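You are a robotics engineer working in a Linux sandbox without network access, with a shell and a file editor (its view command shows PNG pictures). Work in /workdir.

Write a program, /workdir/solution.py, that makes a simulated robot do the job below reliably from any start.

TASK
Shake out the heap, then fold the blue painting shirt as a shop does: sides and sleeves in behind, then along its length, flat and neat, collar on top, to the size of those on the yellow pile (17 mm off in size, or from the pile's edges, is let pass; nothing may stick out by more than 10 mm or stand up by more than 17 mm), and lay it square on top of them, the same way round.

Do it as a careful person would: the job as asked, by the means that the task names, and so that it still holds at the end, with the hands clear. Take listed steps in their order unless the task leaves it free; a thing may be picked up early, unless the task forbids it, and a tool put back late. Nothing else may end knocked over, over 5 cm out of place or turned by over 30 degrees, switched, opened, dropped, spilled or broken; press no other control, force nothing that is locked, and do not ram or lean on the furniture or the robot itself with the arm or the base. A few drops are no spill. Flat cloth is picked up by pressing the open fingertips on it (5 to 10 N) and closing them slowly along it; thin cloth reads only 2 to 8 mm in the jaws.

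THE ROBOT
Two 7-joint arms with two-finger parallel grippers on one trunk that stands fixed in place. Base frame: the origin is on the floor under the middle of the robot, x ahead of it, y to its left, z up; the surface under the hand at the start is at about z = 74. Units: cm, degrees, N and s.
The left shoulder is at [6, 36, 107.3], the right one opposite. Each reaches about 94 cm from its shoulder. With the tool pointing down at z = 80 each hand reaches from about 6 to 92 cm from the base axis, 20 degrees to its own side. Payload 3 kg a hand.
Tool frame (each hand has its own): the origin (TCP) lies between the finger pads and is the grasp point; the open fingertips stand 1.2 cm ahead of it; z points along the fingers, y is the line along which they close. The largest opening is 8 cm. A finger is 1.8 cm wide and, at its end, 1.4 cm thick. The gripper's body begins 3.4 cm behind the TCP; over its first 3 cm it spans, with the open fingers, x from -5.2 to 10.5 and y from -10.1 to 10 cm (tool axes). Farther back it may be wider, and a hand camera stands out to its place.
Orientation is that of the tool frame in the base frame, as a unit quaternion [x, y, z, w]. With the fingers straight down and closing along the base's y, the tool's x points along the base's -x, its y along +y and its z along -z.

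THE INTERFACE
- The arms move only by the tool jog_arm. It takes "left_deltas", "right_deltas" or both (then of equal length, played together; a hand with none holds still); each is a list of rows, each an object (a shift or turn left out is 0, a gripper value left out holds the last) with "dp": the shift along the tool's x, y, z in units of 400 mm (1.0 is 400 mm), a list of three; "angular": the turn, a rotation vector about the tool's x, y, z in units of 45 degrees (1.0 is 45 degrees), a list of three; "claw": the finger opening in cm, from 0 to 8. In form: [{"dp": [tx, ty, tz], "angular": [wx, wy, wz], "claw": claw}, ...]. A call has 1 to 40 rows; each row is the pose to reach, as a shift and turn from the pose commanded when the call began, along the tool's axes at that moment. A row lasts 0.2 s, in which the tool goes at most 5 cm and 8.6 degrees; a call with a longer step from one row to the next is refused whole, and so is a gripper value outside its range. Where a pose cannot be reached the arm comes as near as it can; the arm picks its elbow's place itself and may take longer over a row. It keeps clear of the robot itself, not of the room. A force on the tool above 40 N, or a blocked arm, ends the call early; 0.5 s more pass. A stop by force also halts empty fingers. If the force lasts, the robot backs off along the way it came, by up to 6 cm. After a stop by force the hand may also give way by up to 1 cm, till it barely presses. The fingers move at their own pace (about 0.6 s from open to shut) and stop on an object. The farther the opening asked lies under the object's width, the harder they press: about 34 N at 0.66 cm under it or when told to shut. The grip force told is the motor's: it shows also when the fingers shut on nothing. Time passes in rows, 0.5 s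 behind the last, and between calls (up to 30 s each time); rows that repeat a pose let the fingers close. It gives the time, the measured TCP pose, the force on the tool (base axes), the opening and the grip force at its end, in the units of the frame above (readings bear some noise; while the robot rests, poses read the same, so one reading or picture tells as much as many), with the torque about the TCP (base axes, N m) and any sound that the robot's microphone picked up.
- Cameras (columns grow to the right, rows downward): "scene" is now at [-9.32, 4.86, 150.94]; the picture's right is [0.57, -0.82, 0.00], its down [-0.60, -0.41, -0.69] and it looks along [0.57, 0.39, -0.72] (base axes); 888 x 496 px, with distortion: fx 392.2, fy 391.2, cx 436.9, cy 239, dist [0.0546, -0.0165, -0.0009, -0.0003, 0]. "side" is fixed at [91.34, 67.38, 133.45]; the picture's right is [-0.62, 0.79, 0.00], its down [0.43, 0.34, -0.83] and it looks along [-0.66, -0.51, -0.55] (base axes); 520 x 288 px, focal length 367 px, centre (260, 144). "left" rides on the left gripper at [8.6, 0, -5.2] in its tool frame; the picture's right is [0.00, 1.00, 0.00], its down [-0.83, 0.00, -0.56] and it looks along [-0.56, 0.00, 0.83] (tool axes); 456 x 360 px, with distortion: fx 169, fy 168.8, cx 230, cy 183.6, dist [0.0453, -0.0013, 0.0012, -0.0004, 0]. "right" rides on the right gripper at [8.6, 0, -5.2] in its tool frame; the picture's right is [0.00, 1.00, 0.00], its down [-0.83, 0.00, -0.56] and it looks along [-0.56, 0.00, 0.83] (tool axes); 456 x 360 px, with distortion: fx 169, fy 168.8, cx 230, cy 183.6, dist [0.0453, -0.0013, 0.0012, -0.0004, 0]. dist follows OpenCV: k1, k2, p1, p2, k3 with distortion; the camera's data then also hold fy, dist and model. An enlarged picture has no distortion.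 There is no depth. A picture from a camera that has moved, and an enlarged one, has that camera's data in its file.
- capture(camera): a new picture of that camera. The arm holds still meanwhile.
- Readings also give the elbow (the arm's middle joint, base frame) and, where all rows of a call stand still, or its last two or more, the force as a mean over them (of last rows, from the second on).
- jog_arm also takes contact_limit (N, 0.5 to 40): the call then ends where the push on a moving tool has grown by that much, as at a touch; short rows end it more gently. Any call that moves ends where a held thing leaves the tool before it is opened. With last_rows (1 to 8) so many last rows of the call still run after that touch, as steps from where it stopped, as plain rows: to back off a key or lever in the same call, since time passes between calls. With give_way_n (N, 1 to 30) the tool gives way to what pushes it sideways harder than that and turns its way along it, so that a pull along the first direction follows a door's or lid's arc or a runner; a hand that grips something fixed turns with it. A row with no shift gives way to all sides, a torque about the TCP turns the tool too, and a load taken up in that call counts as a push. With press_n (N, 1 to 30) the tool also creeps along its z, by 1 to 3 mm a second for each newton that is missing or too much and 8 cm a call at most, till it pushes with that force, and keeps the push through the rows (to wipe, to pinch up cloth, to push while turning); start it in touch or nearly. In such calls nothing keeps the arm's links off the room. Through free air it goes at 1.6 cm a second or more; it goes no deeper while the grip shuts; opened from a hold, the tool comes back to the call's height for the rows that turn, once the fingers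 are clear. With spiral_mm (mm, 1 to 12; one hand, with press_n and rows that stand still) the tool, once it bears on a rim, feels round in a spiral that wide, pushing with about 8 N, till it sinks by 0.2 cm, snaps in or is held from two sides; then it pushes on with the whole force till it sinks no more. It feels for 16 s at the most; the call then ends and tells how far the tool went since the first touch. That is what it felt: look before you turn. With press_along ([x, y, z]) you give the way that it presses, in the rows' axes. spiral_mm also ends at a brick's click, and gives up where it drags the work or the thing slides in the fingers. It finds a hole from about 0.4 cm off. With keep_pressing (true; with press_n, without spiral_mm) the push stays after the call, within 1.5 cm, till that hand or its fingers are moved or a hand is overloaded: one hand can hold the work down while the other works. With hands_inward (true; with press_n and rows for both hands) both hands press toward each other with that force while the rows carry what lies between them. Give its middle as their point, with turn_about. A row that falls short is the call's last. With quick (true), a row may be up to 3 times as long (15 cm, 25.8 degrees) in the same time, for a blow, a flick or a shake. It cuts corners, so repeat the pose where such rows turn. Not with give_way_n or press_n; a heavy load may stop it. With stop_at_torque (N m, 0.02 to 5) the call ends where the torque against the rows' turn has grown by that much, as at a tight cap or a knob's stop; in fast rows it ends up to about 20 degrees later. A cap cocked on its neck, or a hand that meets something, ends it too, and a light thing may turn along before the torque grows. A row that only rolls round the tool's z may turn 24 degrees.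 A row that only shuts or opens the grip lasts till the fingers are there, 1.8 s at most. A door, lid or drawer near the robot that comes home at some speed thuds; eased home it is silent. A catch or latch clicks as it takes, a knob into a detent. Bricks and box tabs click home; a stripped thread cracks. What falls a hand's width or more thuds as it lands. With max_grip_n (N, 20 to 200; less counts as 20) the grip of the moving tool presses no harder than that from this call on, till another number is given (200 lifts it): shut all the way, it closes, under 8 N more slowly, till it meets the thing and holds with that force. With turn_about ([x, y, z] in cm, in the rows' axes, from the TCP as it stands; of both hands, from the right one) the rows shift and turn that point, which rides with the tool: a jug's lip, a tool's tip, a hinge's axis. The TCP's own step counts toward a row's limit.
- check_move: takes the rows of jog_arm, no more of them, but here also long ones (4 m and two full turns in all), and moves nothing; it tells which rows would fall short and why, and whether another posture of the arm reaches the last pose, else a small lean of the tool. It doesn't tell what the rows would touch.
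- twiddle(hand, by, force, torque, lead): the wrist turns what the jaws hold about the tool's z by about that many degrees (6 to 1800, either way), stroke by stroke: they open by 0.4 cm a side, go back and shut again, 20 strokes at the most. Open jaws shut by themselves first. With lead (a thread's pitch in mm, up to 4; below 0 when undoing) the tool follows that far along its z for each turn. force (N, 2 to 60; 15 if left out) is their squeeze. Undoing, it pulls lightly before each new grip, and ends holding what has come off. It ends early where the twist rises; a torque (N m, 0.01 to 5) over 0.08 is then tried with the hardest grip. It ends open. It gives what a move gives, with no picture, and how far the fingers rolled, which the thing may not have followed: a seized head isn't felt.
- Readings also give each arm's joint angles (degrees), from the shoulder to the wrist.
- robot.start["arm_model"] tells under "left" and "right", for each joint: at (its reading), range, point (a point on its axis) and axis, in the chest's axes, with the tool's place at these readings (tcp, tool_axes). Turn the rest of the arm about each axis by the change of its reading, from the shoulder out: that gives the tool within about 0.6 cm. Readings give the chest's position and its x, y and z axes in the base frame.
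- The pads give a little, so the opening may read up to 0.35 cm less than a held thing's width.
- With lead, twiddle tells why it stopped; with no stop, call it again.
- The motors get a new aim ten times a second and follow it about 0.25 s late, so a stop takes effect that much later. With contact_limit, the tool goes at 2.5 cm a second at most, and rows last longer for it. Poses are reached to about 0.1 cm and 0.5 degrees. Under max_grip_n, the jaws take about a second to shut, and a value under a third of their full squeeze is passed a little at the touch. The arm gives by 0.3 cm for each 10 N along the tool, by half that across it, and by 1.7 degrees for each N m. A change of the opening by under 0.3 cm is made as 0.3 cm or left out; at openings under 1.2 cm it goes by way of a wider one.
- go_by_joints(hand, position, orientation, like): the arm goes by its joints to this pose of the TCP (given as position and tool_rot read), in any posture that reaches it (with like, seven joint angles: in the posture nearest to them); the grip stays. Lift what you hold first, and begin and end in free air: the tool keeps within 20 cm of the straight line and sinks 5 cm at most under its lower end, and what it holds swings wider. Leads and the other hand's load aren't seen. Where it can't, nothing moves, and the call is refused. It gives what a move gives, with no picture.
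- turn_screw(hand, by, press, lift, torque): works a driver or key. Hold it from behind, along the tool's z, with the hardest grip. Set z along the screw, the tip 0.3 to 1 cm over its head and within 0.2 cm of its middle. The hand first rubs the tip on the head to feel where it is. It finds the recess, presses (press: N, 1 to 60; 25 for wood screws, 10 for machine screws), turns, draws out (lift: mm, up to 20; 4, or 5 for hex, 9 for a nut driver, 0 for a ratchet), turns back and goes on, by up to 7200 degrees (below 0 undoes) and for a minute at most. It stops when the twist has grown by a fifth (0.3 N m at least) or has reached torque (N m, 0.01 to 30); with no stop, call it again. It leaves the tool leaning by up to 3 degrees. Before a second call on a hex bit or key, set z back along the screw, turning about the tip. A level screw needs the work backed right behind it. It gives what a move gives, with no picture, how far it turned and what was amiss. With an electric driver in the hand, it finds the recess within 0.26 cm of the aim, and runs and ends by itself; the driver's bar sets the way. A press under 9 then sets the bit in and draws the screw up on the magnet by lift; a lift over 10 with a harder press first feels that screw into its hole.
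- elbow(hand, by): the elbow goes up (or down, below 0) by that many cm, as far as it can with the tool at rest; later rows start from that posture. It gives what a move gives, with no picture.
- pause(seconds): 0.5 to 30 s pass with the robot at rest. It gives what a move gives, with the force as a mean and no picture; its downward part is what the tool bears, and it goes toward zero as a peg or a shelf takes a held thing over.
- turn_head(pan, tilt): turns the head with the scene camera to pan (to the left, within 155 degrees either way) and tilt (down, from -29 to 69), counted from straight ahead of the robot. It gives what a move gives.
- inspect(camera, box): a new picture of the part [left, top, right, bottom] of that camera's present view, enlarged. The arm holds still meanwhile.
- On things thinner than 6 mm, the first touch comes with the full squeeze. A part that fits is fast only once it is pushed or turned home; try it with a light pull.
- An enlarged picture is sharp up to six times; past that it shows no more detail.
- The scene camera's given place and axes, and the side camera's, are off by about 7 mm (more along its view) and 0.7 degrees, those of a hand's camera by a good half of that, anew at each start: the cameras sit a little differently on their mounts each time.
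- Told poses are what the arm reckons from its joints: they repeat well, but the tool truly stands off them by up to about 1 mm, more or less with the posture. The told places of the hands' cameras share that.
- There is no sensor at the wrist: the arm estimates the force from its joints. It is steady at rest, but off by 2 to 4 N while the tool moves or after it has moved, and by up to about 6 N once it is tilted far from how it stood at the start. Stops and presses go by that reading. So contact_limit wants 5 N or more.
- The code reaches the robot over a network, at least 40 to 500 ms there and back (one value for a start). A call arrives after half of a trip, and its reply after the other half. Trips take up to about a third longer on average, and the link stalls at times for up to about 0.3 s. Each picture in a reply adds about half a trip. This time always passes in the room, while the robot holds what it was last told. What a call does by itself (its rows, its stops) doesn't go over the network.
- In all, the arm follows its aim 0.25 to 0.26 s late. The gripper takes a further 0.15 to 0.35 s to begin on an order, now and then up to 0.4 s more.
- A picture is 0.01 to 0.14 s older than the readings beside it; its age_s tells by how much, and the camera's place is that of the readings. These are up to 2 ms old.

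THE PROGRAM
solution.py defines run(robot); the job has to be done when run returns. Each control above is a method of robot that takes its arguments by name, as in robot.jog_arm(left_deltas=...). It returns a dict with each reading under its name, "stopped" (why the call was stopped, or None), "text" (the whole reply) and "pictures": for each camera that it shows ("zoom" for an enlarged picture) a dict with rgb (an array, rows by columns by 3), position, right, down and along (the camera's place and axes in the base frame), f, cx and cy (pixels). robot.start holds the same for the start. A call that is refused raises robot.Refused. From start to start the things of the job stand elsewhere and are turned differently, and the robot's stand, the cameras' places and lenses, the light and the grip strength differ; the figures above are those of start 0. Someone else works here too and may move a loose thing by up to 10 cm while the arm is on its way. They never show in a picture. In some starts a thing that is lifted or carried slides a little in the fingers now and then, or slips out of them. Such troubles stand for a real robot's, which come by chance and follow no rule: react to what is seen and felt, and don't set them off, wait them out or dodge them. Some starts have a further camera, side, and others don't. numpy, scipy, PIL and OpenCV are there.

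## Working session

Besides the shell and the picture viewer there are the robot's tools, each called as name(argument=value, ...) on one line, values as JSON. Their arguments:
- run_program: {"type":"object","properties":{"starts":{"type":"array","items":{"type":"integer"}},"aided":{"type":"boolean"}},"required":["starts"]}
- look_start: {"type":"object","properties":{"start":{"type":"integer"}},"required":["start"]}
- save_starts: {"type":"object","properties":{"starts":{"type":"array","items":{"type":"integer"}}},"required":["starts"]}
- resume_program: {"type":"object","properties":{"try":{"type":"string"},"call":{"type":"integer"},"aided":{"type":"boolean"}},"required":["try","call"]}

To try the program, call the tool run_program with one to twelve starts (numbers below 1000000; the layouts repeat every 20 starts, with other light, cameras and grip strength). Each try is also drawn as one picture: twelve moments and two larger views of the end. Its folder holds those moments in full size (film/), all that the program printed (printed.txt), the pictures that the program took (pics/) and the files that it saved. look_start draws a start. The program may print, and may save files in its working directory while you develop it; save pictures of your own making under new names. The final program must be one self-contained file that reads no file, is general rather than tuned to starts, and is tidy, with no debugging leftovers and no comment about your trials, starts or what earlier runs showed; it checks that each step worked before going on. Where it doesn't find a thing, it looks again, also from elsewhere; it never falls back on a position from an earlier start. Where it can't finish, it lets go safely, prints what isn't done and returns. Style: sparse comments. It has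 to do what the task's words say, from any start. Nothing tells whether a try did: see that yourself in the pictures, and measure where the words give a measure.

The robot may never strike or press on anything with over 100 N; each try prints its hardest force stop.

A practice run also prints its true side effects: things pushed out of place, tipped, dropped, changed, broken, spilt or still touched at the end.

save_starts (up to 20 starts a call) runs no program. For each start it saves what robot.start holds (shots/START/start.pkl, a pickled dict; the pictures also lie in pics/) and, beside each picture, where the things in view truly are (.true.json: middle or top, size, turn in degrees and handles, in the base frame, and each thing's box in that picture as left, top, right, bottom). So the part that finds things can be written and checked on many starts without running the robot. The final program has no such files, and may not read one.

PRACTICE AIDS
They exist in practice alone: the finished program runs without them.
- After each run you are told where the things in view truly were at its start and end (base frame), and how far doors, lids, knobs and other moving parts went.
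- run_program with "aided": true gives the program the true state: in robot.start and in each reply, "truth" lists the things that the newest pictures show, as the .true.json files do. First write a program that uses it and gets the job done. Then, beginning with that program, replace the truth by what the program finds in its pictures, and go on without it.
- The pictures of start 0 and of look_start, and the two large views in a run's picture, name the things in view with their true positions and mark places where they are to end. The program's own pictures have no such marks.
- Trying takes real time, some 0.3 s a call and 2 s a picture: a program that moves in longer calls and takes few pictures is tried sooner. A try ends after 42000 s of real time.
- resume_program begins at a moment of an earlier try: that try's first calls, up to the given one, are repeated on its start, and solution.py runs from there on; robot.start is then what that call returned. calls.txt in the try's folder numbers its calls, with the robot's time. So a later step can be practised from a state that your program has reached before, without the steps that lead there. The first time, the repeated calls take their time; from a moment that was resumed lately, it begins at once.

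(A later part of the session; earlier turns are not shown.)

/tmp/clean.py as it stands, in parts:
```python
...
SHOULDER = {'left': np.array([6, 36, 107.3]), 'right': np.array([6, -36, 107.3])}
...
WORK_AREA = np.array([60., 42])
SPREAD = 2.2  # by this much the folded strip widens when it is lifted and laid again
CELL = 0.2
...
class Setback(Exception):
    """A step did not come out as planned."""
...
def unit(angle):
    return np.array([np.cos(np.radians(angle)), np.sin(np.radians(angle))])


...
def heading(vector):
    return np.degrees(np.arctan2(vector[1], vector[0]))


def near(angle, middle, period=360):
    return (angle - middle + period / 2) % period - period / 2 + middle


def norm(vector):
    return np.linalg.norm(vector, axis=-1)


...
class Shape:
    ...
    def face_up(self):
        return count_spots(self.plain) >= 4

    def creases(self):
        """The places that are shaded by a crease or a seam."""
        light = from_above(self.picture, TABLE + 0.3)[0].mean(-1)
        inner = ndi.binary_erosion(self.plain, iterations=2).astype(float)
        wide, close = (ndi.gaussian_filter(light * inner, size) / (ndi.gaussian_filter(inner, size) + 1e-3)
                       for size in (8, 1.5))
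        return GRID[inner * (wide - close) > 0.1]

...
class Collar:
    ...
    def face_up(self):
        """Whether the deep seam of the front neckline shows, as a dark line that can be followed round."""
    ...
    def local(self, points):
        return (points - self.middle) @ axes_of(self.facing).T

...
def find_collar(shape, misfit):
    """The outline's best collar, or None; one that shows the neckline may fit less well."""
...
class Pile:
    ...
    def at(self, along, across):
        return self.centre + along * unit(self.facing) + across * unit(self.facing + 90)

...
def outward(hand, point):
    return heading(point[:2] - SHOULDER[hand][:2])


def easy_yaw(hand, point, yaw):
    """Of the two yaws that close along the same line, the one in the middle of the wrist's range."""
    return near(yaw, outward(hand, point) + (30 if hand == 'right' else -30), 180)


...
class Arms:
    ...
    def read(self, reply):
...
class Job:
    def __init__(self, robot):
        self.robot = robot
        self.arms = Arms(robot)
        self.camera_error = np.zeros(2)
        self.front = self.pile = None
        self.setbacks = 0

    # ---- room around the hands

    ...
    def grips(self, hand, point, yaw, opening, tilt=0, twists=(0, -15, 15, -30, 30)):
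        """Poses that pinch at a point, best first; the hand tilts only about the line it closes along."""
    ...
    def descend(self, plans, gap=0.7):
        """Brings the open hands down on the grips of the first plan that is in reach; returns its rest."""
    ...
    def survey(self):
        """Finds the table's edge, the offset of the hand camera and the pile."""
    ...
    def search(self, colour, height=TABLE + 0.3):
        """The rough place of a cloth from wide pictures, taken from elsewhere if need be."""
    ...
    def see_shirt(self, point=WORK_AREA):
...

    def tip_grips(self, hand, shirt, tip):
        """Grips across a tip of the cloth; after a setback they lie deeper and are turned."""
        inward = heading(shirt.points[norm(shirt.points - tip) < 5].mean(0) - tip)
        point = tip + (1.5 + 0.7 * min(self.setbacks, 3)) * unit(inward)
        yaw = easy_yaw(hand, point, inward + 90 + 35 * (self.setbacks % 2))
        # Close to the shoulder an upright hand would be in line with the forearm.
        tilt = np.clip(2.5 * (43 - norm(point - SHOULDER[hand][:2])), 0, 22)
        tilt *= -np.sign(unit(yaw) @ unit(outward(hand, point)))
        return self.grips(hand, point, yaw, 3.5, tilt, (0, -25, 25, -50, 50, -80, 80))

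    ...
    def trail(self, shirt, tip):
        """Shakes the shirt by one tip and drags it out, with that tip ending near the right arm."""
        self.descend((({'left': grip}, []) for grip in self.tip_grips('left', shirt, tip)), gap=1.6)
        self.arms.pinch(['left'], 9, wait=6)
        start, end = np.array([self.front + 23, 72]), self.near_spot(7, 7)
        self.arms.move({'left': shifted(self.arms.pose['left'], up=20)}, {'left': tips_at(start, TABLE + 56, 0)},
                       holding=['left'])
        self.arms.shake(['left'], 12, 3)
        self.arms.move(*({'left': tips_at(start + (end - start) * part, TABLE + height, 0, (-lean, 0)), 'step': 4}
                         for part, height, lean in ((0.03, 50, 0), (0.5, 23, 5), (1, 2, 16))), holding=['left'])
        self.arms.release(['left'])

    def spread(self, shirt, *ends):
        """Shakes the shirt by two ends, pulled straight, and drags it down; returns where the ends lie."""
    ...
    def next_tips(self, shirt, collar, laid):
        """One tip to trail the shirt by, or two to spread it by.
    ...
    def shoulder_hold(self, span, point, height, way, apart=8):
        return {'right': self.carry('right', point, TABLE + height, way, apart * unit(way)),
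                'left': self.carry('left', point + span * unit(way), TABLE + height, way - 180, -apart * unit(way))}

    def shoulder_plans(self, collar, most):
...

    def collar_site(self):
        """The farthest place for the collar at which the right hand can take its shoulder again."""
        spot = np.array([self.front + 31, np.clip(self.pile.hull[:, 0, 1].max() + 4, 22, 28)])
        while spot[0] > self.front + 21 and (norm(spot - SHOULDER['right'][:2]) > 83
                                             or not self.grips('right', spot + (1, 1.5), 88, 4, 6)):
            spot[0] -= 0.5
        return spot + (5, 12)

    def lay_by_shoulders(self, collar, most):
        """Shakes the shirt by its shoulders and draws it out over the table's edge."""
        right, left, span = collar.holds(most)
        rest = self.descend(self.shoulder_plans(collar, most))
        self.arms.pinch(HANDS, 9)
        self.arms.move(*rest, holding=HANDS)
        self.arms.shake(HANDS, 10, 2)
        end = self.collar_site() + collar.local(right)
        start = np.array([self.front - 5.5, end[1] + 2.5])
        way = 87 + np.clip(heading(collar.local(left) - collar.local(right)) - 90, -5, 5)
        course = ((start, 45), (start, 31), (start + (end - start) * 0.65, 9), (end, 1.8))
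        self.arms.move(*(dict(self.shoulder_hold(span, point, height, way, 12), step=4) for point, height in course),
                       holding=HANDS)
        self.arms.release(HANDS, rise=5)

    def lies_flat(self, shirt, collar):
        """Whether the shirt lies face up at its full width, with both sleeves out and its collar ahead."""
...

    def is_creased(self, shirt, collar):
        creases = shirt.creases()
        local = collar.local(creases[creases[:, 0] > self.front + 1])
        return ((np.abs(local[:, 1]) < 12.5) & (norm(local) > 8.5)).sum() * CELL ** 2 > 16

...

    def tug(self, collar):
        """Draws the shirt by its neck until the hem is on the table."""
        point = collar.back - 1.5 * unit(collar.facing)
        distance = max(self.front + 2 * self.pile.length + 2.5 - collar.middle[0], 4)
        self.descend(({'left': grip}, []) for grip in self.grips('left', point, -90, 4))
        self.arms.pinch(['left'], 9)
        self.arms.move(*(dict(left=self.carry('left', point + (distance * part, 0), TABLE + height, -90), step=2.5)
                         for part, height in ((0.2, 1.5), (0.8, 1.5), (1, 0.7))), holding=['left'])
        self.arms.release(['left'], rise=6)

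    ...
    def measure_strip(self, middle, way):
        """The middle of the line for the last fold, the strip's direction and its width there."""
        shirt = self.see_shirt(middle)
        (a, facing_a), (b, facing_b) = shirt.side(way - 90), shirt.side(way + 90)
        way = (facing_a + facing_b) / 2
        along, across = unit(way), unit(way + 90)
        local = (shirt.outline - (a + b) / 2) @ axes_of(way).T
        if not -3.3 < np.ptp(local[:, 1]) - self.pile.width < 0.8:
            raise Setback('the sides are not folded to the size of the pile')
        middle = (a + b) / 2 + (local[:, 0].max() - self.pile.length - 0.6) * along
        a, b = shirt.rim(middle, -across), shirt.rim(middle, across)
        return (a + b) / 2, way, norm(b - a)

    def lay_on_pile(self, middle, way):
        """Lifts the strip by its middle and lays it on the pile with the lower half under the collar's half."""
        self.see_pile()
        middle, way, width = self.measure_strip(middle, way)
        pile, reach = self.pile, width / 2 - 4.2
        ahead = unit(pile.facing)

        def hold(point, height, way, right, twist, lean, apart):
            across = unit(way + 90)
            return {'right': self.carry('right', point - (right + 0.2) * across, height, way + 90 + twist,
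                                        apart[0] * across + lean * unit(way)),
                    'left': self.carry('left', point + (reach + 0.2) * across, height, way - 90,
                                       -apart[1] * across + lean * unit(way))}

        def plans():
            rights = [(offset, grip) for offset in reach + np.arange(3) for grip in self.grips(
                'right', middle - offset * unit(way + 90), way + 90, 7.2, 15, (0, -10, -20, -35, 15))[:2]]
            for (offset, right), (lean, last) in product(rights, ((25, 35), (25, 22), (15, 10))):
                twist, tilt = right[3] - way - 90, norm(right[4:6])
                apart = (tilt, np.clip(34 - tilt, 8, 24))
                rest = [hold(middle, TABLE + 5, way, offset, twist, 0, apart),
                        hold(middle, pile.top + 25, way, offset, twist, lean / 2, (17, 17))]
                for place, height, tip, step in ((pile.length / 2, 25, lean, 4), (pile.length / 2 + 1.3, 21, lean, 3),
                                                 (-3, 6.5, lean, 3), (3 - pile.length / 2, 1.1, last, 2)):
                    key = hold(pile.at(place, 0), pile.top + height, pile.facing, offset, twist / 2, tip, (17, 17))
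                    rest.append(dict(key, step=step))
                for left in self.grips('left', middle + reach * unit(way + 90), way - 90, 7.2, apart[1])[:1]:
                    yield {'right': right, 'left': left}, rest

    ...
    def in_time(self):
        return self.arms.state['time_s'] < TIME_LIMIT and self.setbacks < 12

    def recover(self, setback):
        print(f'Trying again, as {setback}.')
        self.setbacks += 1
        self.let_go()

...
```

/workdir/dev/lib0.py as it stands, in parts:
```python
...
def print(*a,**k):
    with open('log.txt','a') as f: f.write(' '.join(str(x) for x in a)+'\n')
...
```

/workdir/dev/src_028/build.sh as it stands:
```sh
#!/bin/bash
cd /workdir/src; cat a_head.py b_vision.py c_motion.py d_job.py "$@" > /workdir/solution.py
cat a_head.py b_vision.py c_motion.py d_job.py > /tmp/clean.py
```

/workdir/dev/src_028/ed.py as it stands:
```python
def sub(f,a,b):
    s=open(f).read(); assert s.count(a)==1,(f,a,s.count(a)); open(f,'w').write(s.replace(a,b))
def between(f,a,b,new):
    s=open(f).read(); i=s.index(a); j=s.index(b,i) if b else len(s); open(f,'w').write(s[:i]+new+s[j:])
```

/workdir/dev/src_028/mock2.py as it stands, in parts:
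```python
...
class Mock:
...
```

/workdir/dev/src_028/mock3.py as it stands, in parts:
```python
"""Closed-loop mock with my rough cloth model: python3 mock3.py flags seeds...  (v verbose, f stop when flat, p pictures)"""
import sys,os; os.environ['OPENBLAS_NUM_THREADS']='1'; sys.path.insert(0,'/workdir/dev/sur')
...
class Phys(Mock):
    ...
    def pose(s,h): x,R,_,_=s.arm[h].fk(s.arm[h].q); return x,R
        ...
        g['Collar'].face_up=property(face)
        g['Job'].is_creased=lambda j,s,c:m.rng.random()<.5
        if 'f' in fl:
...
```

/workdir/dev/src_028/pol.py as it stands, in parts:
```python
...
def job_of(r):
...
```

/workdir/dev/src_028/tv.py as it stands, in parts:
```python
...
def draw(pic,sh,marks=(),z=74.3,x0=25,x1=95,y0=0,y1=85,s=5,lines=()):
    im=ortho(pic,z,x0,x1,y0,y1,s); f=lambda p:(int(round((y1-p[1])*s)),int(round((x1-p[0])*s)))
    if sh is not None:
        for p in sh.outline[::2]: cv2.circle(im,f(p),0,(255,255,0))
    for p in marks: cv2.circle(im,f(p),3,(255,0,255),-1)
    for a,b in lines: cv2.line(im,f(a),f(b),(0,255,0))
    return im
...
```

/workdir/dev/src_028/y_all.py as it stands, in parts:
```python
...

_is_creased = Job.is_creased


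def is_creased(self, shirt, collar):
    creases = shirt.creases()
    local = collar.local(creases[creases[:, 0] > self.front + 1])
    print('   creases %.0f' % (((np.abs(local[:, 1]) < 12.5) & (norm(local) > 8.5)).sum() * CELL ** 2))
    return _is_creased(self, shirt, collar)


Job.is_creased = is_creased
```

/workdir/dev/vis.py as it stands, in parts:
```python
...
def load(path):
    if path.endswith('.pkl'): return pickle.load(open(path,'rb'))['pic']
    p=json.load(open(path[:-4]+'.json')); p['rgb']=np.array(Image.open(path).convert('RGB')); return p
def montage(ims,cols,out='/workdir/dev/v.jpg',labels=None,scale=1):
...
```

```bash
cd /workdir/src; cat > t8.py <<'E'
import sys,os; os.environ['OPENBLAS_NUM_THREADS']='1'
from mock2 import *
for k in range(20):
    g={}; exec(compile(open('/tmp/clean.py').read(),'solution.py','exec'),g); m=Mock(k); j=g['Job'](m); j.survey()
    site=j.collar_site(); y=site[1]-12; s=f'{k:2d} near {np.round(site,1)} |'
    for r in (83,84.5,86,87.5):
        x=6+np.sqrt(r*r-(y+36)**2); p=j.shoulder_hold(24,np.array([x,y]),1.8,87,12)['right']
        t=g['tips_at'](np.array([x,y]),75.8,p[3],p[4:6])
        s+=f' r{r}: collar {x+5:.1f} lean {np.hypot(*p[4:6]):.0f} raise {p[2]-t[2]:.1f} |'
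    print(s)
E
python3 t8.py
```

```text
 0 near [61.1 38.5] | r83: collar 65.6 lean 17 raise 0.9 | r84.5: collar 67.9 lean 23 raise 1.8 | r86: collar 70.1 lean 28 raise 2.7 | r87.5: collar 72.3 lean 37 raise 4.1 |
 1 near [64.6 34.7] | r83: collar 69.7 lean 17 raise 0.9 | r84.5: collar 71.8 lean 22 raise 1.7 | r86: collar 73.9 lean 28 raise 2.6 | r87.5: collar 75.9 lean 37 raise 3.9 |
 2 near [70.1 34. ] | r83: collar 70.4 lean 17 raise 0.8 | r84.5: collar 72.5 lean 22 raise 0.0 | r86: collar 74.5 lean 28 raise 0.0 | r87.5: collar 76.5 lean 36 raise 0.0 |
 3 near [65.1 34. ] | r83: collar 70.4 lean 17 raise 0.8 | r84.5: collar 72.5 lean 22 raise 1.7 | r86: collar 74.5 lean 28 raise 2.6 | r87.5: collar 76.5 lean 36 raise 3.9 |
 4 near [70.1 34. ] | r83: collar 70.4 lean 17 raise 0.0 | r84.5: collar 72.5 lean 22 raise 0.0 | r86: collar 74.5 lean 28 raise 0.0 | r87.5: collar 76.5 lean 36 raise 0.0 |
 5 near [65.1 34. ] | r83: collar 70.4 lean 17 raise 0.8 | r84.5: collar 72.5 lean 22 raise 1.7 | r86: collar 74.5 lean 28 raise 2.6 | r87.5: collar 76.5 lean 36 raise 3.9 |
 6 near [70.1 34. ] | r83: collar 70.4 lean 17 raise 0.0 | r84.5: collar 72.5 lean 22 raise 0.0 | r86: collar 74.5 lean 28 raise 0.0 | r87.5: collar 76.5 lean 36 raise 0.0 |
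 7 near [70.1 34. ] | r83: collar 70.4 lean 17 raise 0.0 | r84.5: collar 72.5 lean 22 raise 0.0 | r86: collar 74.5 lean 28 raise 0.0 | r87.5: collar 76.5 lean 36 raise 0.0 |
 8 near [62.1 37.1] | r83: collar 67.2 lean 17 raise 0.9 | r84.5: collar 69.4 lean 22 raise 1.8 | r86: collar 71.6 lean 28 raise 2.7 | r87.5: collar 73.7 lean 37 raise 4.0 |
 9 near [66.6 34.6] | r83: collar 69.8 lean 17 raise 0.9 | r84.5: collar 71.9 lean 22 raise 1.7 | r86: collar 74.0 lean 28 raise 2.6 | r87.5: collar 76.0 lean 36 raise 3.9 |
10 near [65.1 34. ] | r83: collar 70.4 lean 17 raise 0.8 | r84.5: collar 72.5 lean 22 raise 1.7 | r86: collar 74.5 lean 28 raise 2.6 | r87.5: collar 76.5 lean 36 raise 3.9 |
11 near [70.1 34. ] | r83: collar 70.4 lean 17 raise 0.0 | r84.5: collar 72.5 lean 22 raise 0.0 | r86: collar 74.5 lean 28 raise 0.0 | r87.5: collar 76.5 lean 36 raise 0.0 |
12 near [70.1 34. ] | r83: collar 70.4 lean 17 raise 0.0 | r84.5: collar 72.5 lean 22 raise 0.0 | r86: collar 74.5 lean 28 raise 0.0 | r87.5: collar 76.5 lean 36 raise 0.0 |
13 near [65.1 35.8] | r83: collar 68.5 lean 17 raise 0.9 | r84.5: collar 70.7 lean 22 raise 1.7 | r86: collar 72.8 lean 28 raise 2.6 | r87.5: collar 74.9 lean 37 raise 4.0 |
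14 near [70.1 34. ] | r83: collar 70.4 lean 17 raise 0.8 | r84.5: collar 72.5 lean 22 raise 1.7 | r86: collar 74.5 lean 28 raise 2.6 | r87.5: collar 76.5 lean 36 raise 3.9 |
15 near [64.6 34.6] | r83: collar 69.8 lean 17 raise 0.9 | r84.5: collar 71.9 lean 22 raise 1.7 | r86: collar 74.0 lean 28 raise 2.6 | r87.5: collar 76.0 lean 36 raise 3.9 |
16 near [65.1 34. ] | r83: collar 70.4 lean 17 raise 0.8 | r84.5: collar 72.5 lean 22 raise 1.7 | r86: collar 74.5 lean 28 raise 2.6 | r87.5: collar 76.5 lean 36 raise 3.9 |
17 near [64.6 37.4] | r83: collar 66.9 lean 17 raise 0.9 | r84.5: collar 69.1 lean 23 raise 1.8 | r86: collar 71.3 lean 28 raise 2.7 | r87.5: collar 73.4 lean 37 raise 4.0 |
18 near [64.6 34.6] | r83: collar 69.8 lean 17 raise 0.9 | r84.5: collar 71.9 lean 22 raise 1.7 | r86: collar 73.9 lean 28 raise 2.6 | r87.5: collar 76.0 lean 36 raise 3.9 |
19 near [70.1 34. ] | r83: collar 70.4 lean 17 raise 0.0 | r84.5: collar 72.5 lean 22 raise 0.0 | r86: collar 74.5 lean 28 raise 0.0 | r87.5: collar 76.5 lean 36 raise 0.0 |
```

```bash
cd /workdir/src; cat > t9.py <<'E'
from pol import *
ims=[];lab=[]
for r in sys.argv[1:]:
    j,E,pic=job_of(r)
    L=open(f'/workdir/runs/{r}/printed.txt').read().split('\n')
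    for e in E:
        if not re.search('inspect.*see_shirt',e[1]) or re.search('fold|measure',e[1]): continue
        i=[n for n,l in enumerate(L) if l.startswith('  '+e[4]+' ')][0]
        prev=[l for l in L[:i] if 'release' in l]
        if not prev or not re.search('shoulders|tug',prev[-1]): continue
        sh=g['find_cloth'](pic(e[0]),'blue',j.front); c=g['find_collar'](sh,16)
        im=draw(r,e,(30,86,10,62),6)
        s='none'
        if c:
            cr=sh.creases(); cr=cr[cr[:,0]>j.front+1]; lo=c.local(cr); k=(np.abs(lo[:,1])<12.5)&(np.linalg.norm(lo,axis=1)>8.5)
            for p in cr[k]: im[int((86-p[0])*6),int((62-p[1])*6)]=(255,0,0)
            s='%.0f f%d'%(k.sum()*.04,j.lies_flat(sh,c))
        ims.append(im); lab.append(f"{r[1:3]}/{r[9:]} p{e[0]} {'tug' if 'tug' in prev[-1] else 'lay'} {s}")
montage(ims,7,labels=lab)
E
python3 t9.py 025_start12 025_start14 025_start15 025_start17 026_start16 026_start18 026_start19 026_start3 028_start0 028_start18 028_start19 028_start3
```

```text
(no output)
```

View /workdir/dev/v.jpg

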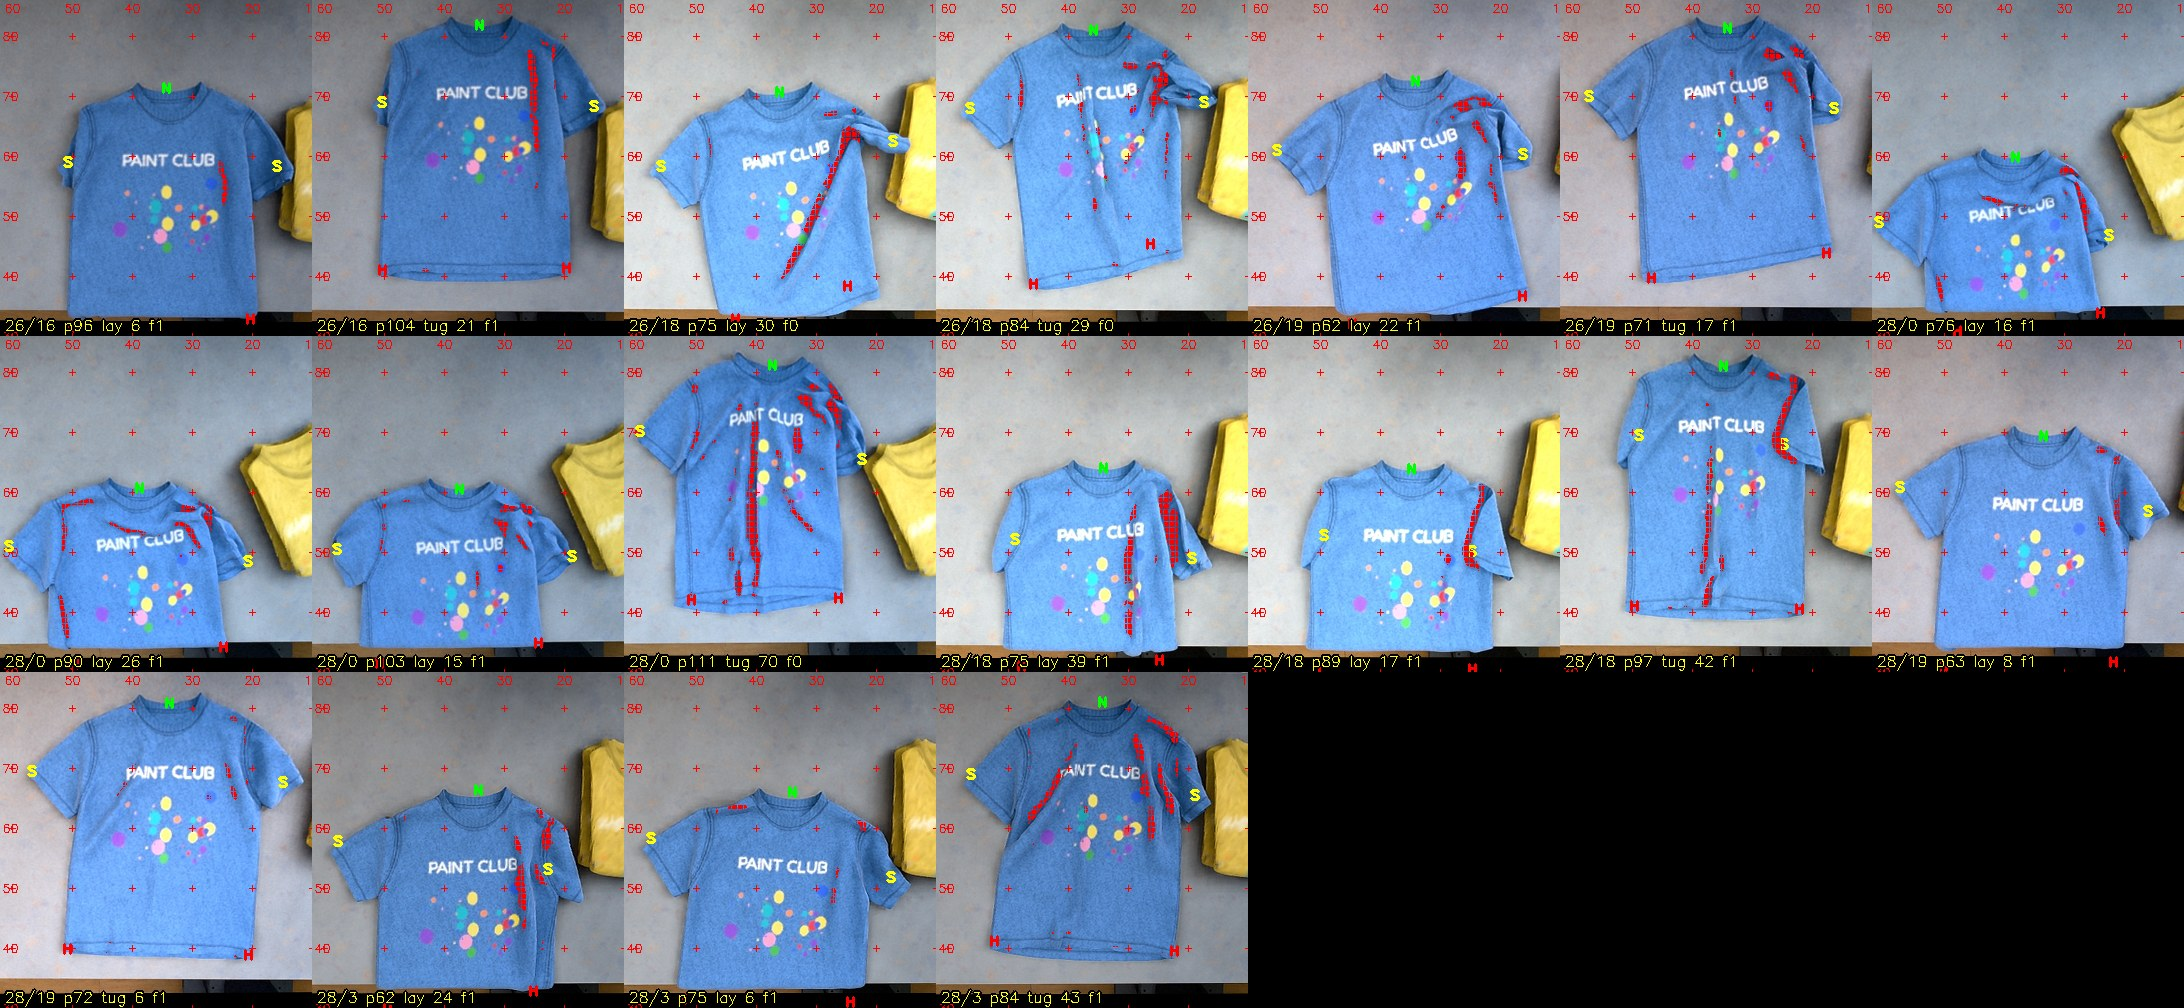

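```bash
cd /workdir/src; cat > /tmp/e1.py <<'E'
from ed import *
f='d_job.py'
sub('a_head.py','SPREAD = 2.2 ','SPREAD = 1.9 ')
sub('c_motion.py','''def easy_yaw(hand, point, yaw):
    """Of the two yaws that close along the same line, the one in the middle of the wrist's range."""
    return near(yaw, outward(hand, point) + (30 if hand == 'right' else -30), 180)
''','''def easy_yaw(hand, point):
    """The yaw in the middle of the wrist's range."""
    return outward(hand, point) + (30 if hand == 'right' else -30)
''')
sub(f,"self.setbacks = 0\n\n    # ---- room","self.setbacks = self.restarts = 0\n\n    # ---- room")
sub(f,"def tip_grips(self, hand, shirt, tip):","def tip_grips(self, hand, shirt, tip, period=180):")
sub(f,"yaw = easy_yaw(hand, point, inward + 90 + 35 * (self.setbacks % 2))","yaw = near(inward - 90 + 35 * (self.setbacks % 2), easy_yaw(hand, point), period)")
sub(f,"""        self.descend((({'left': grip}, []) for grip in self.tip_grips('left', shirt, tip)), gap=1.6)
""","""        grips = [grip for period in (360, 180) for grip in self.tip_grips('left', shirt, tip, period)[:4]]
        self.descend((({'left': grip}, []) for grip in grips), gap=1.6)
""")
between(f,"    def collar_site(self):","    def lay_by_shoulders",'''    def collar_site(self, far):
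        """Where the collar is to lie: as far as the right hand gets, or where it can take its shoulder again."""
        spot = np.array([self.front + 36, np.clip(self.pile.hull[:, 0, 1].max() + 4, 22, 28)])
        while spot[0] > self.front + 21 and (norm(spot - SHOULDER['right'][:2]) > (85.7 if far else 81)
                                             or not (far or self.grips('right', spot + (1.5, 1.5), 88, 4, 6))):
            spot[0] -= 0.25
        return spot + (5, 12)

''')
sub(f,"def lay_by_shoulders(self, collar, most):","def lay_by_shoulders(self, collar, most, far):")
sub(f,"end = self.collar_site() + collar.local(right)","end = self.collar_site(far) + collar.local(right)")
between(f,"    def is_creased(","    def tug(",'''    def is_smooth(self, shirt, collar):
        """Whether few creases cross the part that will show; each new beginning lets more of them pass."""
        creases = shirt.creases()
        local = collar.local(creases[creases[:, 0] > self.front + 1])
        return ((np.abs(local[:, 1]) < 12.5) & (norm(local) > 8.5)).sum() * CELL ** 2 < 20 + 12 * self.restarts

    def lay_out(self):
        """Works from any state to a shirt that lies flat, with all of it on the table."""
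        laid, lays, tugged = None, 0, False
        while self.in_time():
            shirt = self.see_shirt(WORK_AREA - (0, 4 * bool(lays)))
            collar = find_collar(shirt, 16 if lays else 7)
            if collar and lays and shirt.face_up():
                collar.face_up = True
            flat = lays > 0 and self.lies_flat(shirt, collar)
            if flat and shirt.points[:, 0].min() > self.front + 1:
                return
            smooth = flat and (tugged or self.is_smooth(shirt, collar))
            # At first the right shoulder lies in pleats, and is clear only next to the collar.
            most = 9 if lays else 4.3
            try:
                if lays < (2 if smooth else 4) and self.setbacks < 2 and self.shoulder_plans(collar, most):
                    self.lay_by_shoulders(collar, most, far=flat)
                    laid, lays = None, lays + 1
                elif smooth and collar.middle[0] < self.front + 50 and self.setbacks < 4:
                    self.tug(collar)
                    tugged = True
                else:
                    self.restarts += lays > 0
                    tips, lays, tugged = self.next_tips(shirt, collar, laid), 0, False
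                    if len(tips) == 2:
                        laid = *self.spread(shirt, *tips), laid[2] + 1 if laid else 1
                    else:
                        laid = self.trail(shirt, *tips)
                self.setbacks = 0
            except Setback as setback:
                self.recover(setback)
        raise Setback('the shirt could not be laid out')

''')
sub(f,"self.pile.length + 2.5 - collar.middle[0], 4)","self.pile.length + 1.5 - collar.middle[0], 4)")
sub(f,'''        """The middle of the line for the last fold, the strip's direction and its width there."""''',
 '''        """The middle of the line for the last fold, the strip's direction and width there, and its bend."""''')
sub(f,"""        return (a + b) / 2, way, norm(b - a)
""","""        middle = (a + b) / 2
        top = shirt.points[(shirt.points - middle) @ along > self.pile.length / 2]
        return middle, way, norm(b - a), np.clip(heading(top.mean(0) - middle) - way, -4, 4)
""")
sub(f,"middle, way, width = self.measure_strip(middle, way)","middle, way, width, bend = self.measure_strip(middle, way)")
sub(f,"""        ahead = unit(pile.facing)

        def hold(point, height, way, right""","""        fold, facing = pile.at(-pile.length / 2, -0.3), pile.facing - bend
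        ahead = unit(facing)

        def hold(point, height, way, right""")
sub(f,"""                for place, height, tip, step in ((pile.length / 2, 25, lean, 4), (pile.length / 2 + 1.3, 21, lean, 3),
                                                 (-3, 6.5, lean, 3), (3 - pile.length / 2, 1.1, last, 2)):
                    key = hold(pile.at(place, 0), pile.top + height, pile.facing, offset, twist / 2, tip, (17, 17))
""","""                for place, height, tip, step in ((pile.length, 25, lean, 4), (pile.length + 1.3, 21, lean, 3),
                                                 (pile.length / 2 - 3, 6.5, lean, 3), (3, 1.1, last, 2)):
                    key = hold(fold + place * ahead, pile.top + height, facing, offset, twist / 2, tip, (17, 17))
""")
sub('y_all.py','''_is_creased = Job.is_creased


def is_creased(self''','''_is_smooth = Job.is_smooth


def is_smooth(self''')
sub('y_all.py','''    return _is_creased(self, shirt, collar)


Job.is_creased = is_creased''','''    return _is_smooth(self, shirt, collar)


Job.is_smooth = is_smooth''')
sub('mock3.py',"g['Job'].is_creased=lambda j,s,c:m.rng.random()<.5","g['Job'].is_smooth=lambda j,s,c:m.rng.random()<.8")
E
PYTHONPATH=. python3 /tmp/e1.py && ./build.sh && grep -n "easy_yaw" *.py; cat > t8.py <<'E'
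import sys,os; os.environ['OPENBLAS_NUM_THREADS']='1'
from mock2 import *
for k in range(20):
    g={}; exec(compile(open('/tmp/clean.py').read(),'solution.py','exec'),g); m=Mock(k); j=g['Job'](m); j.survey()
    print(k,j.collar_site(False).round(1),j.collar_site(True).round(1))
E
python3 t8.py; cat > t10.py <<'E'
from pol import *
for r in sys.argv[1:]:
    j,E,pic=job_of(r); e=[e for e in E if 'see_shirt' in e[1]][0]
    sh=g['find_cloth'](pic(e[0]),'blue',j.front); t=j.next_tips(sh,None,None)
    print(r,np.round(t,1),[np.round(p[[0,1,3]]).tolist() for p in j.tip_grips('left',sh,t[0],360)[:2]],e[2].split('own_')[1][:90])
E
python3 t10.py 025_start1{2,4,5,7} 026_start{16,18,19,3} 028_start{0,18,19,3}
```

```text
c_motion.py:39:def easy_yaw(hand, point):
d_job.py:153:        yaw = near(inward - 90 + 35 * (self.setbacks % 2), easy_yaw(hand, point), period)
0 [60.6 38.5] [69.6 38.5]
1 [64.1 34.7] [73.3 34.7]
2 [67.3 34. ] [73.8 34. ]
3 [64.8 34. ] [73.8 34. ]
4 [67.3 34. ] [73.8 34. ]
5 [64.8 34. ] [73.8 34. ]
6 [67.3 34. ] [73.8 34. ]
7 [67.3 34. ] [73.8 34. ]
8 [61.6 37.1] [71.1 37.1]
9 [66.1 34.6] [73.3 34.6]
10 [64.8 34. ] [73.8 34. ]
11 [67.3 34. ] [73.8 34. ]
12 [67.3 34. ] [73.8 34. ]
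13 [64.6 35.8] [72.3 35.8]
14 [67.3 34. ] [73.8 34. ]
15 [64.3 34.6] [73.3 34.6]
16 [64.8 34. ] [73.8 34. ]
17 [63.8 37.4] [70.6 37.4]
18 [64.3 34.6] [73.3 34.6]
19 [67.3 34. ] [73.8 34. ]
025_start12 [[52.2 49. ]] [[52.0, 48.0, -171.0], [52.0, 48.0, -196.0]] corners=[[63.7,38.5,74.2],[58.2,37.9,74.1],[53.0,47.9,74.1],[62.6,30.2,74.1]] neck=[48.0,4
025_start14 [[52.4 49.3]] [[53.0, 48.0, -173.0], [53.0, 48.0, -198.0]] corners=[[63.7,38.6,74.2],[58.2,37.9,74.1],[53.0,47.9,74.1],[62.6,30.2,74.1]] neck=[48.0,4
025_start15 [[52.4 49.1]] [[53.0, 48.0, -172.0], [53.0, 48.0, -197.0]] corners=[[63.7,38.5,74.2],[58.2,37.9,74.1],[53.0,47.9,74.1],[62.6,30.2,74.1]] neck=[48.0,4
025_start17 [[52.6 49.1]] [[53.0, 48.0, -173.0], [53.0, 48.0, -198.0]] corners=[[63.7,38.6,74.2],[58.2,37.9,74.1],[53.0,47.9,74.1],[62.6,30.2,74.1]] neck=[48.0,4
026_start16 [[52.5 49.2]] [[53.0, 48.0, -173.0], [53.0, 48.0, -198.0]] corners=[[63.7,38.6,74.2],[58.2,37.9,74.1],[53.0,47.9,74.1],[62.6,30.2,74.1]] neck=[48.0,4
026_start18 [[52.5 49.4]] [[53.0, 48.0, -173.0], [53.0, 48.0, -198.0]] corners=[[63.7,38.5,74.2],[58.2,37.9,74.1],[53.0,47.9,74.1],[62.6,30.2,74.1]] neck=[48.0,4
026_start19 [[62.4 28.8]] [[62.0, 30.0, 7.0], [62.0, 30.0, -18.0]] corners=[[51.3,39.5,74.2],[56.8,40.1,74.1],[62.0,30.1,74.1],[52.4,47.8,74.1]] neck=[67.0,3
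026_start3 [[62.6 28.9]] [[62.0, 30.0, 8.0], [62.0, 30.0, -17.0]] corners=[[51.3,39.5,74.2],[56.8,40.1,74.1],[62.0,30.1,74.1],[52.4,47.8,74.1]] neck=[67.0,3
028_start0 [[52.3 49. ]] [[53.0, 48.0, -171.0], [53.0, 48.0, -196.0]] corners=[[63.7,38.5,74.2],[58.2,37.9,74.1],[53.0,47.9,74.1],[62.6,30.2,74.1]] neck=[48.0,4
028_start18 [[52.5 49.4]] [[53.0, 48.0, -173.0], [53.0, 48.0, -198.0]] corners=[[63.7,38.5,74.2],[58.2,37.9,74.1],[53.0,47.9,74.1],[62.6,30.2,74.1]] neck=[48.0,4
028_start19 [[62.6 28.7]] [[62.0, 30.0, 8.0], [62.0, 30.0, -17.0]] corners=[[51.3,39.5,74.2],[56.8,40.1,74.1],[62.0,30.1,74.1],[52.4,47.8,74.1]] neck=[67.0,3
028_start3 [[62.5 28.8]] [[62.0, 30.0, 8.0], [62.0, 30.0, -17.0]] corners=[[51.3,39.5,74.2],[56.8,40.1,74.1],[62.0,30.1,74.1],[52.4,47.8,74.1]] neck=[67.0,3
```

```bash
cd /workdir/src; python3 - <<'E'
import pickle
s=pickle.load(open('/workdir/shots/0/start.pkl','rb'))
for j in s['arm_model']['left']['joints'] if 'joints' in s['arm_model']['left'] else s['arm_model']['left']: print(j)
E
sed -n 1,200p mock2.py
```

```text
at
range
point
axis
slides
tcp
tool_axes
import sys, pickle, numpy as np, cv2, os, inspect as insp
from scipy.spatial.transform import Rotation as Rot
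sys.path.insert(0,'/workdir/dev')
from kin import Arm
from vis import project
from piles import P as PILES
def U(a): return np.array([np.cos(np.radians(a)),np.sin(np.radians(a))])
def H(v): return np.degrees(np.arctan2(v[1],v[0]))
NECK=[(-5.6,1.2),(-4.7,0),(-3.3,.7),(-1.5,1.15),(1.5,1.15),(3.3,.7),(4.7,0),(5.6,1.2)]
FLAT=[(-15.5,43.5),(-15,18),(-17.5,18),(-16,6),(-13.3,4.6)]+NECK+[(13.3,4.6),(16,6),(17.5,18),(15,18),(15.5,43.5)]
ONCE=[(-15.5,43.5),(-19,25),(-14.5,17.2),(-18.5,19.8),(-24.3,11.7),(-13.3,4.6)]+NECK+[(13.3,4.6),(24.3,11.7)]
AFOLD=[(-15.5,43.5),(-15,18),(-17.5,18),(-16,6),(-13.3,4.6)]+NECK+[(9.2,2.8),(9.2,43.5)]
STRIP=[(-9.2,43.5),(-9.2,2.8)]+NECK+[(9.2,2.8),(9.2,43.5)]
PACK=[(-8.6,22.3),(-9.2,1)]+NECK+[(9.2,1),(8.6,22.3)]
def place(shape,neck,facing):
    s=np.array(shape,float); return np.array(neck)+s[:,:1]*U(facing-90)-s[:,1:]*U(facing)
SPOTS=[(-6,14),(-2,14),(2,14),(6,14),(6,18),(-3,20),(1,19),(4,25),(-4,27)]
def seg(p,q,n=7): return np.linspace(p,q,n)
class Mock:
    class Refused(Exception): pass
    def __init__(s,k,wrong=False,mirror=False,verbose=False):
        s.start=pickle.load(open(f'/workdir/shots/{k}/start.pkl','rb')); s.t=0; s.k=k; s.v=verbose
        s.arm={h:Arm(h,s.start) for h in ('left','right')}; s.w={'left':8,'right':8}
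        s.poly=np.array([(46,30),(50,45),(60,48),(66,40),(60,28)],float); s.spots=[]; s.wrong=wrong; s.mirror=mirror; s.checks=0
        s.err=np.array([.3,-.25,0]); s.warn=[]; s.mingap={}
    def where(s):
        return [f.function for f in insp.stack() if f.filename.endswith('solution.py')]
    def state(s,pics={}):
        d={'stopped':None,'text':'','time_s':round(s.t,1),'pictures':pics}
        for h,a in s.arm.items():
            x,R,P,A=a.fk(a.q)
            d.update({h+'_position':x.tolist(),h+'_tool_rot':Rot.from_matrix(R).as_quat().tolist(),h+'_contact_force':[0,0,0],h+'_grip_width':s.w[h],h+'_finger_force':0,h+'_joint angles':np.degrees(a.q).round(1).tolist(),h+'_elbow':P[3].tolist()})
        return d
    def gap(s):
        pts=[];rad=[]
        for a in s.arm.values():
            x,R,P,A=a.fk(a.q); z=R[:,2]; F=x-21*z; W=F+(P[5]-F)-A[5]*((P[5]-F)@A[5]); E=P[3]-A[3]*((P[3]-P[1])@A[3])
            parts=[(seg(P[1],E),7),(seg(E,W),6.5),(seg(W,F,3),5.5),(seg(F-5*z,x-12*z),5),(seg(x-6.5*z-R[:,1]*7,x-6.5*z+R[:,1]*7),3.2),(seg(x-6*z,x-6*z+R[:,0]*8.5,3),2)]
            pts.append(np.vstack([p for p,_ in parts])); rad.append(np.concatenate([[r]*len(p) for p,r in parts]))
        return (np.linalg.norm(pts[0][:,None]-pts[1][None],axis=2)-rad[0][:,None]-rad[1][None]).min()
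    def play(s,rows,quick=False,long=False):
        n=len(next(iter(rows.values()))); assert 1<=n<=40 and all(len(r)==n for r in rows.values()),n
        o={h:s.arm[h].fk(s.arm[h].q)[:2] for h in rows}; last={h:(np.zeros(3),Rot.identity()) for h in rows}; worst={}; gap=99
        for i in range(n):
            for h,r in rows.items():
                a=s.arm[h]; dp=np.array(r[i].get('dp',[0,0,0]))*40; dr=Rot.from_rotvec(np.array(r[i].get('angular',[0,0,0]))*np.pi/4)
                m=3 if quick else 1
                if not long: assert np.linalg.norm(dp-last[h][0])<=5*m and np.degrees((last[h][1].inv()*dr).magnitude())<=8.6*m,(h,i,dp,last[h][0])
                last[h]=(dp,dr); tgt=(o[h][0]+o[h][1]@dp,Rot.from_matrix(o[h][1])*dr)
                a.q,e,an=a.path(*tgt,2) if long else a.ik(*tgt,it=25)
                if e>.3 or an>1.5: worst[h]=max(worst.get(h,(0,)),(round(float(e),1),round(float(an),1),i,np.degrees(a.q).round().tolist()))
                if 'claw' in r[i] and not long: assert 0<=r[i]['claw']<=8; s.w[h]=max(r[i]['claw'],.4)
            gap=min(gap,s.gap())
        return n,worst,gap
    def jog_arm(s,left_deltas=None,right_deltas=None,quick=False,**kw):
        rows={h:r for h,r in (('left',left_deltas),('right',right_deltas)) if r}; was=dict(s.w)
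        before={h:np.array(s.state()[h+'_position'][:2]) for h in s.arm}
        if 'feel_height' in s.where() and 'contact_limit' in kw: rows={'left':rows['left'][:19]}
        n,worst,gap=s.play(rows,quick); wh=s.where(); tag='/'.join(w for w in wh[::-1] if w not in('run','work','jog','move'))
        if worst: s.warn.append(f'SHORT {tag} {worst}')
        if gap<2: s.warn.append(f'GAP {tag} {gap:.1f}')
        s.t+=(.45 if 'press_n' in kw else .2)*n+.7+('press_n' in kw)*1.3
        st=s.state(); L,R=np.array(st['left_position'][:2]),np.array(st['right_position'][:2])
        if s.v: print(f'{s.t:6.1f} {tag:45s} n={n} gap={gap:.0f}',np.round(st['left_position'],1),np.round(st['right_position'],1))
        if 'trail' in wh and st['left_position'][2]<80: s.poly=np.array([L+(3,-2),L+(-3,2),(40,36),(43,26),(52,32)]); s.spots=[]
        if any(was[h]<1 and s.w[h]>1 for h in s.w):
            L,R=before['left'],before['right']
            if 'lay_diagonal' in wh:
                a=H(L-R); f=a-38.6-90; s.poly=place(ONCE,(0,0),f); s.poly+=R-2*U(a)-s.poly[-1]
                if s.mirror: d=(s.poly-(L+R)/2)@U(a); s.poly=s.poly-2*d[:,None]*U(a); s.mirror=False
            elif 'turn_round' in wh or ('lay_flat' in wh and 'tug' not in wh):
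                f=H(L-R)-90; s.neck=((L+R)/2+4.9*U(f),f); s.set(FLAT,'lay_flat' in wh); s.wrong=False
            elif 'tug' in wh: s.neck=(L+2.7*U(s.neck[1]),s.neck[1]); s.set(FLAT,True)
            elif 'fold_behind' in wh:
                f=H(L-R); first=not hasattr(s,'first'); s.first=1
                s.neck=(L+3.7*U(f)+(7.5 if first else -7.5)*U(f+90),f); s.set(AFOLD if first else STRIP,True)
            elif 'lay_on_pile' in wh:
                f=H(L-R)-90; s.neck=((L+R)/2+20.3*U(f),f); s.poly=place(PACK,*s.neck); s.spots=[]; s.z=79.2
        return st
    z=74.3
    def set(s,shape,spots):
        s.poly=place(shape,*s.neck); s.poly[:,0]=np.maximum(s.poly[:,0],34.2); s.spots=place(SPOTS,*s.neck) if spots else []
    def check_move(s,left_deltas=None,right_deltas=None):
        rows={h:r for h,r in (('left',left_deltas),('right',right_deltas)) if r}; q={h:a.q.copy() for h,a in s.arm.items()}
        n,worst,gap=s.play(rows,long=True); s.checks+=1
        for h in q: s.arm[h].q=q[h]
        if worst or gap<-3: s.warn.append(f'check {s.where()[2]} {worst} gap {gap:.1f}')
        return {'text':'short' if worst or gap<-3 else 'every row is in reach'}
    def turn_head(s,**k): s.t+=1; return s.state()
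    def go_by_joints(s,hand,position,orientation,like=None):
        a=s.arm[hand]; a.q,e,an=a.ik(np.array(position),Rot.from_quat(orientation),np.radians(like),it=60); s.t+=2.5; s.warn.append('untwist '+hand); return s.state()
    def shot(s,camera,box=None):
        p=dict(s.start['pictures'][camera]); p={k:(np.array(v,float) if k in('position','right','down','along') else v) for k,v in p.items()}; true=p
        if camera in s.arm:
            x,R,_,_=s.arm[camera].fk(s.arm[camera].q)
            p.update(position=x+R@[8.6,0,-5.2],right=R@[0,1,0],down=R@[-.8275,0,-.5615],along=R@[-.5615,0,.8275])
            if box:
                m=456/(box[2]-box[0]); p.pop('dist'); p.pop('fy'); p.update(f=169*m,cx=(230-box[0])*m,cy=(183.6-box[1])*m)
            true=dict(p,position=p['position']+s.err[0]*p['right']+s.err[1]*p['down'])
        im=np.full_like(p['rgb'],160)
        def fill(pts,z,c): 
            pts=np.array(pts,float); pts=np.vstack([np.linspace(a,b,8) for a,b in zip(pts,np.roll(pts,-1,0))])
            if pts.shape[1]==2: pts=np.c_[pts,np.full(len(pts),z)]
            cv2.fillPoly(im,[(project(true,pts)*16).astype(np.int32)],c,cv2.LINE_AA,4)
        ring=np.array([U(a) for a in range(0,360,45)])
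        if camera in s.arm: fill([(34.5,-20),(34.5,95),(25,95),(25,-20)],74,(150,100,50))
        t=PILES[s.k]; f=t['yaw']+90; n=np.array(t['centre'][:2])+11.15*U(f)
        fill(place(PACK,n,f),76.2,(220,180,60))
        for q in place(SPOTS[:7],n,f): fill(q+ring*.9,78.2,(230,230,230))
        if 'take_shoulders' in s.where():
            st=s.state(); L,R=np.array(st['left_position']),np.array(st['right_position']); v=(L-R)/np.linalg.norm(L-R)
            fill([L+3*v,R-3*v,R-3*v-[0,0,40],L+3*v-[0,0,40]],0,(25,60,120))
            if not s.wrong:
                for u,d in SPOTS: fill([(L+R)/2+(u+a)*v-[0,0,d-4+b] for a,b in ring],0,(150,150,60))
        else:
            fill(s.poly,s.z,(75,125,195))
            for q in s.spots: fill(q+ring*.8,s.z,(230,220,100))
        p['rgb']=im; s.t+=.3; s.last=im
        return p
    def capture(s,camera): return s.state({camera:s.shot(camera)})
    def inspect(s,camera,box): return s.state({'zoom':s.shot(camera,box)})
if __name__=='__main__':
    g={}; exec(compile(open('/workdir/solution.py').read(),'solution.py','exec'),g)
    os.makedirs('/tmp/mock',exist_ok=True); os.chdir('/tmp/mock')
    for k in sys.argv[2:]:
        m=Mock(int(k),'w' in sys.argv[1],'m' in sys.argv[1],'v' in sys.argv[1]); print('== start',k); g['run'](m)
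        print('   time',round(m.t),'checks',m.checks); [print('   ',w[:230]) for w in [w for w in m.warn if "g" in sys.argv[1] or not w.startswith("GAP")][:12]]
```

```bash
cd /workdir/src; python3 - <<'E'
import pickle
s=pickle.load(open('/workdir/shots/0/start.pkl','rb'))
print(s['arm_model']['left']['range'])
E
cat > t11.py <<'E'
from pol import *
from mock2 import Mock
for r in sys.argv[1:]:
    j0,E,pic=job_of(r); e=[e for e in E if 'see_shirt' in e[1]][0]
    sh=g['find_cloth'](pic(e[0]),'blue',j0.front)
    m=Mock(int(r.split('start')[1])); j=g['Job'](m); j.survey(); j.see_shirt(); m.v=True
    jog=m.jog_arm
    def J(**k):
        st=jog(**k); print('       q',st['left_joint angles'],'yaw',round(j.arms.pose['left'][3])); return st
    m.jog_arm=J
    j.trail(sh,*j.next_tips(sh,None,None)); print(m.warn)
E
python3 t11.py 028_start0 025_start17
```

```text
[[-164.0, 164.0], [-99.0, 99.0], [-164.0, 164.0], [6.0, 174.0], [-164.0, 164.0], [-33.0, 179.0], [-209.0, 119.0]]
  35.0                                               n=19 gap=52 [54.9 46.6 89.3] [ 60. -28. 100.]
       q [-12.2, 9.8, 0.1, 134.9, -1.1, 38.6, -152.6] yaw 0
  36.9                                               n=6 gap=57 [52.5 47.6 77.1] [ 60. -28. 100.]
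       q [-20.3, 25.0, 5.1, 139.3, -7.8, 15.9, -179.5] yaw -141
  44.3                                               n=12 gap=58 [52.5 47.6 77.1] [ 60. -28. 100.]
       q [-33.1, 26.2, 15.3, 138.6, -22.9, 17.4, -168.5] yaw -171
  50.0                                               n=25 gap=56 [ 57.3  70.8 129.6] [ 60. -28. 100.]
       q [-40.9, 16.8, 9.0, 63.0, -2.6, 100.4, -40.9] yaw -171
  50.9                                               n=1 gap=58 [ 57.6  72.  131.2] [ 60. -28. 100.]
       q [-39.8, 21.8, 7.6, 52.7, -2.9, 105.6, -33.6] yaw -8
  53.2                                               n=8 gap=58 [ 57.6  72.  131.2] [ 60. -28. 100.]
       q [-38.4, 21.7, 5.4, 52.7, -2.1, 105.6, -34.0] yaw 0
  57.7                                               n=19 gap=41 [41.8 26.5 77.4] [ 60. -28. 100.]
       q [-8.2, 18.3, 19.5, 149.4, -6.0, 29.2, 16.9] yaw 0
  59.4                                               n=5 gap=39 [41.8 26.5 85.4] [ 60. -28. 100.]
       q [-8.9, 3.0, 22.3, 151.0, 3.8, 41.9, 10.4] yaw 0
[]
  34.8                                               n=19 gap=52 [55.2 46.6 89.3] [ 60. -28. 100.]
       q [-12.9, 10.1, 0.8, 134.4, -1.3, 38.8, -153.9] yaw 0
  36.7                                               n=6 gap=57 [52.8 47.6 77.1] [ 60. -28. 100.]
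       q [-21.1, 25.2, 5.7, 138.8, -8.7, 16.3, -180.5] yaw -143
  44.1                                               n=12 gap=58 [52.8 47.6 77.1] [ 60. -28. 100.]
       q [-34.1, 26.6, 16.3, 138.0, -24.1, 17.9, -169.4] yaw -173
  49.8                                               n=25 gap=56 [ 57.4  70.8 129.6] [ 60. -28. 100.]
       q [-41.5, 16.8, 9.8, 63.0, -2.9, 100.4, -40.9] yaw -173
  50.7                                               n=1 gap=58 [ 57.6  72.  131.2] [ 60. -28. 100.]
       q [-40.3, 21.8, 8.3, 52.7, -3.2, 105.6, -33.4] yaw -8
  53.0                                               n=8 gap=58 [ 57.6  72.  131.2] [ 60. -28. 100.]
       q [-38.7, 21.7, 5.9, 52.7, -2.3, 105.6, -33.9] yaw 0
  57.9                                               n=21 gap=38 [41.8 23.5 77.4] [ 60. -28. 100.]
       q [-5.3, 19.2, 20.6, 148.0, -5.1, 29.6, 20.0] yaw 0
  59.6                                               n=5 gap=37 [41.8 23.5 85.4] [ 60. -28. 100.]
       q [-6.0, 4.2, 23.4, 149.5, 4.7, 42.0, 13.7] yaw 0
[]
```

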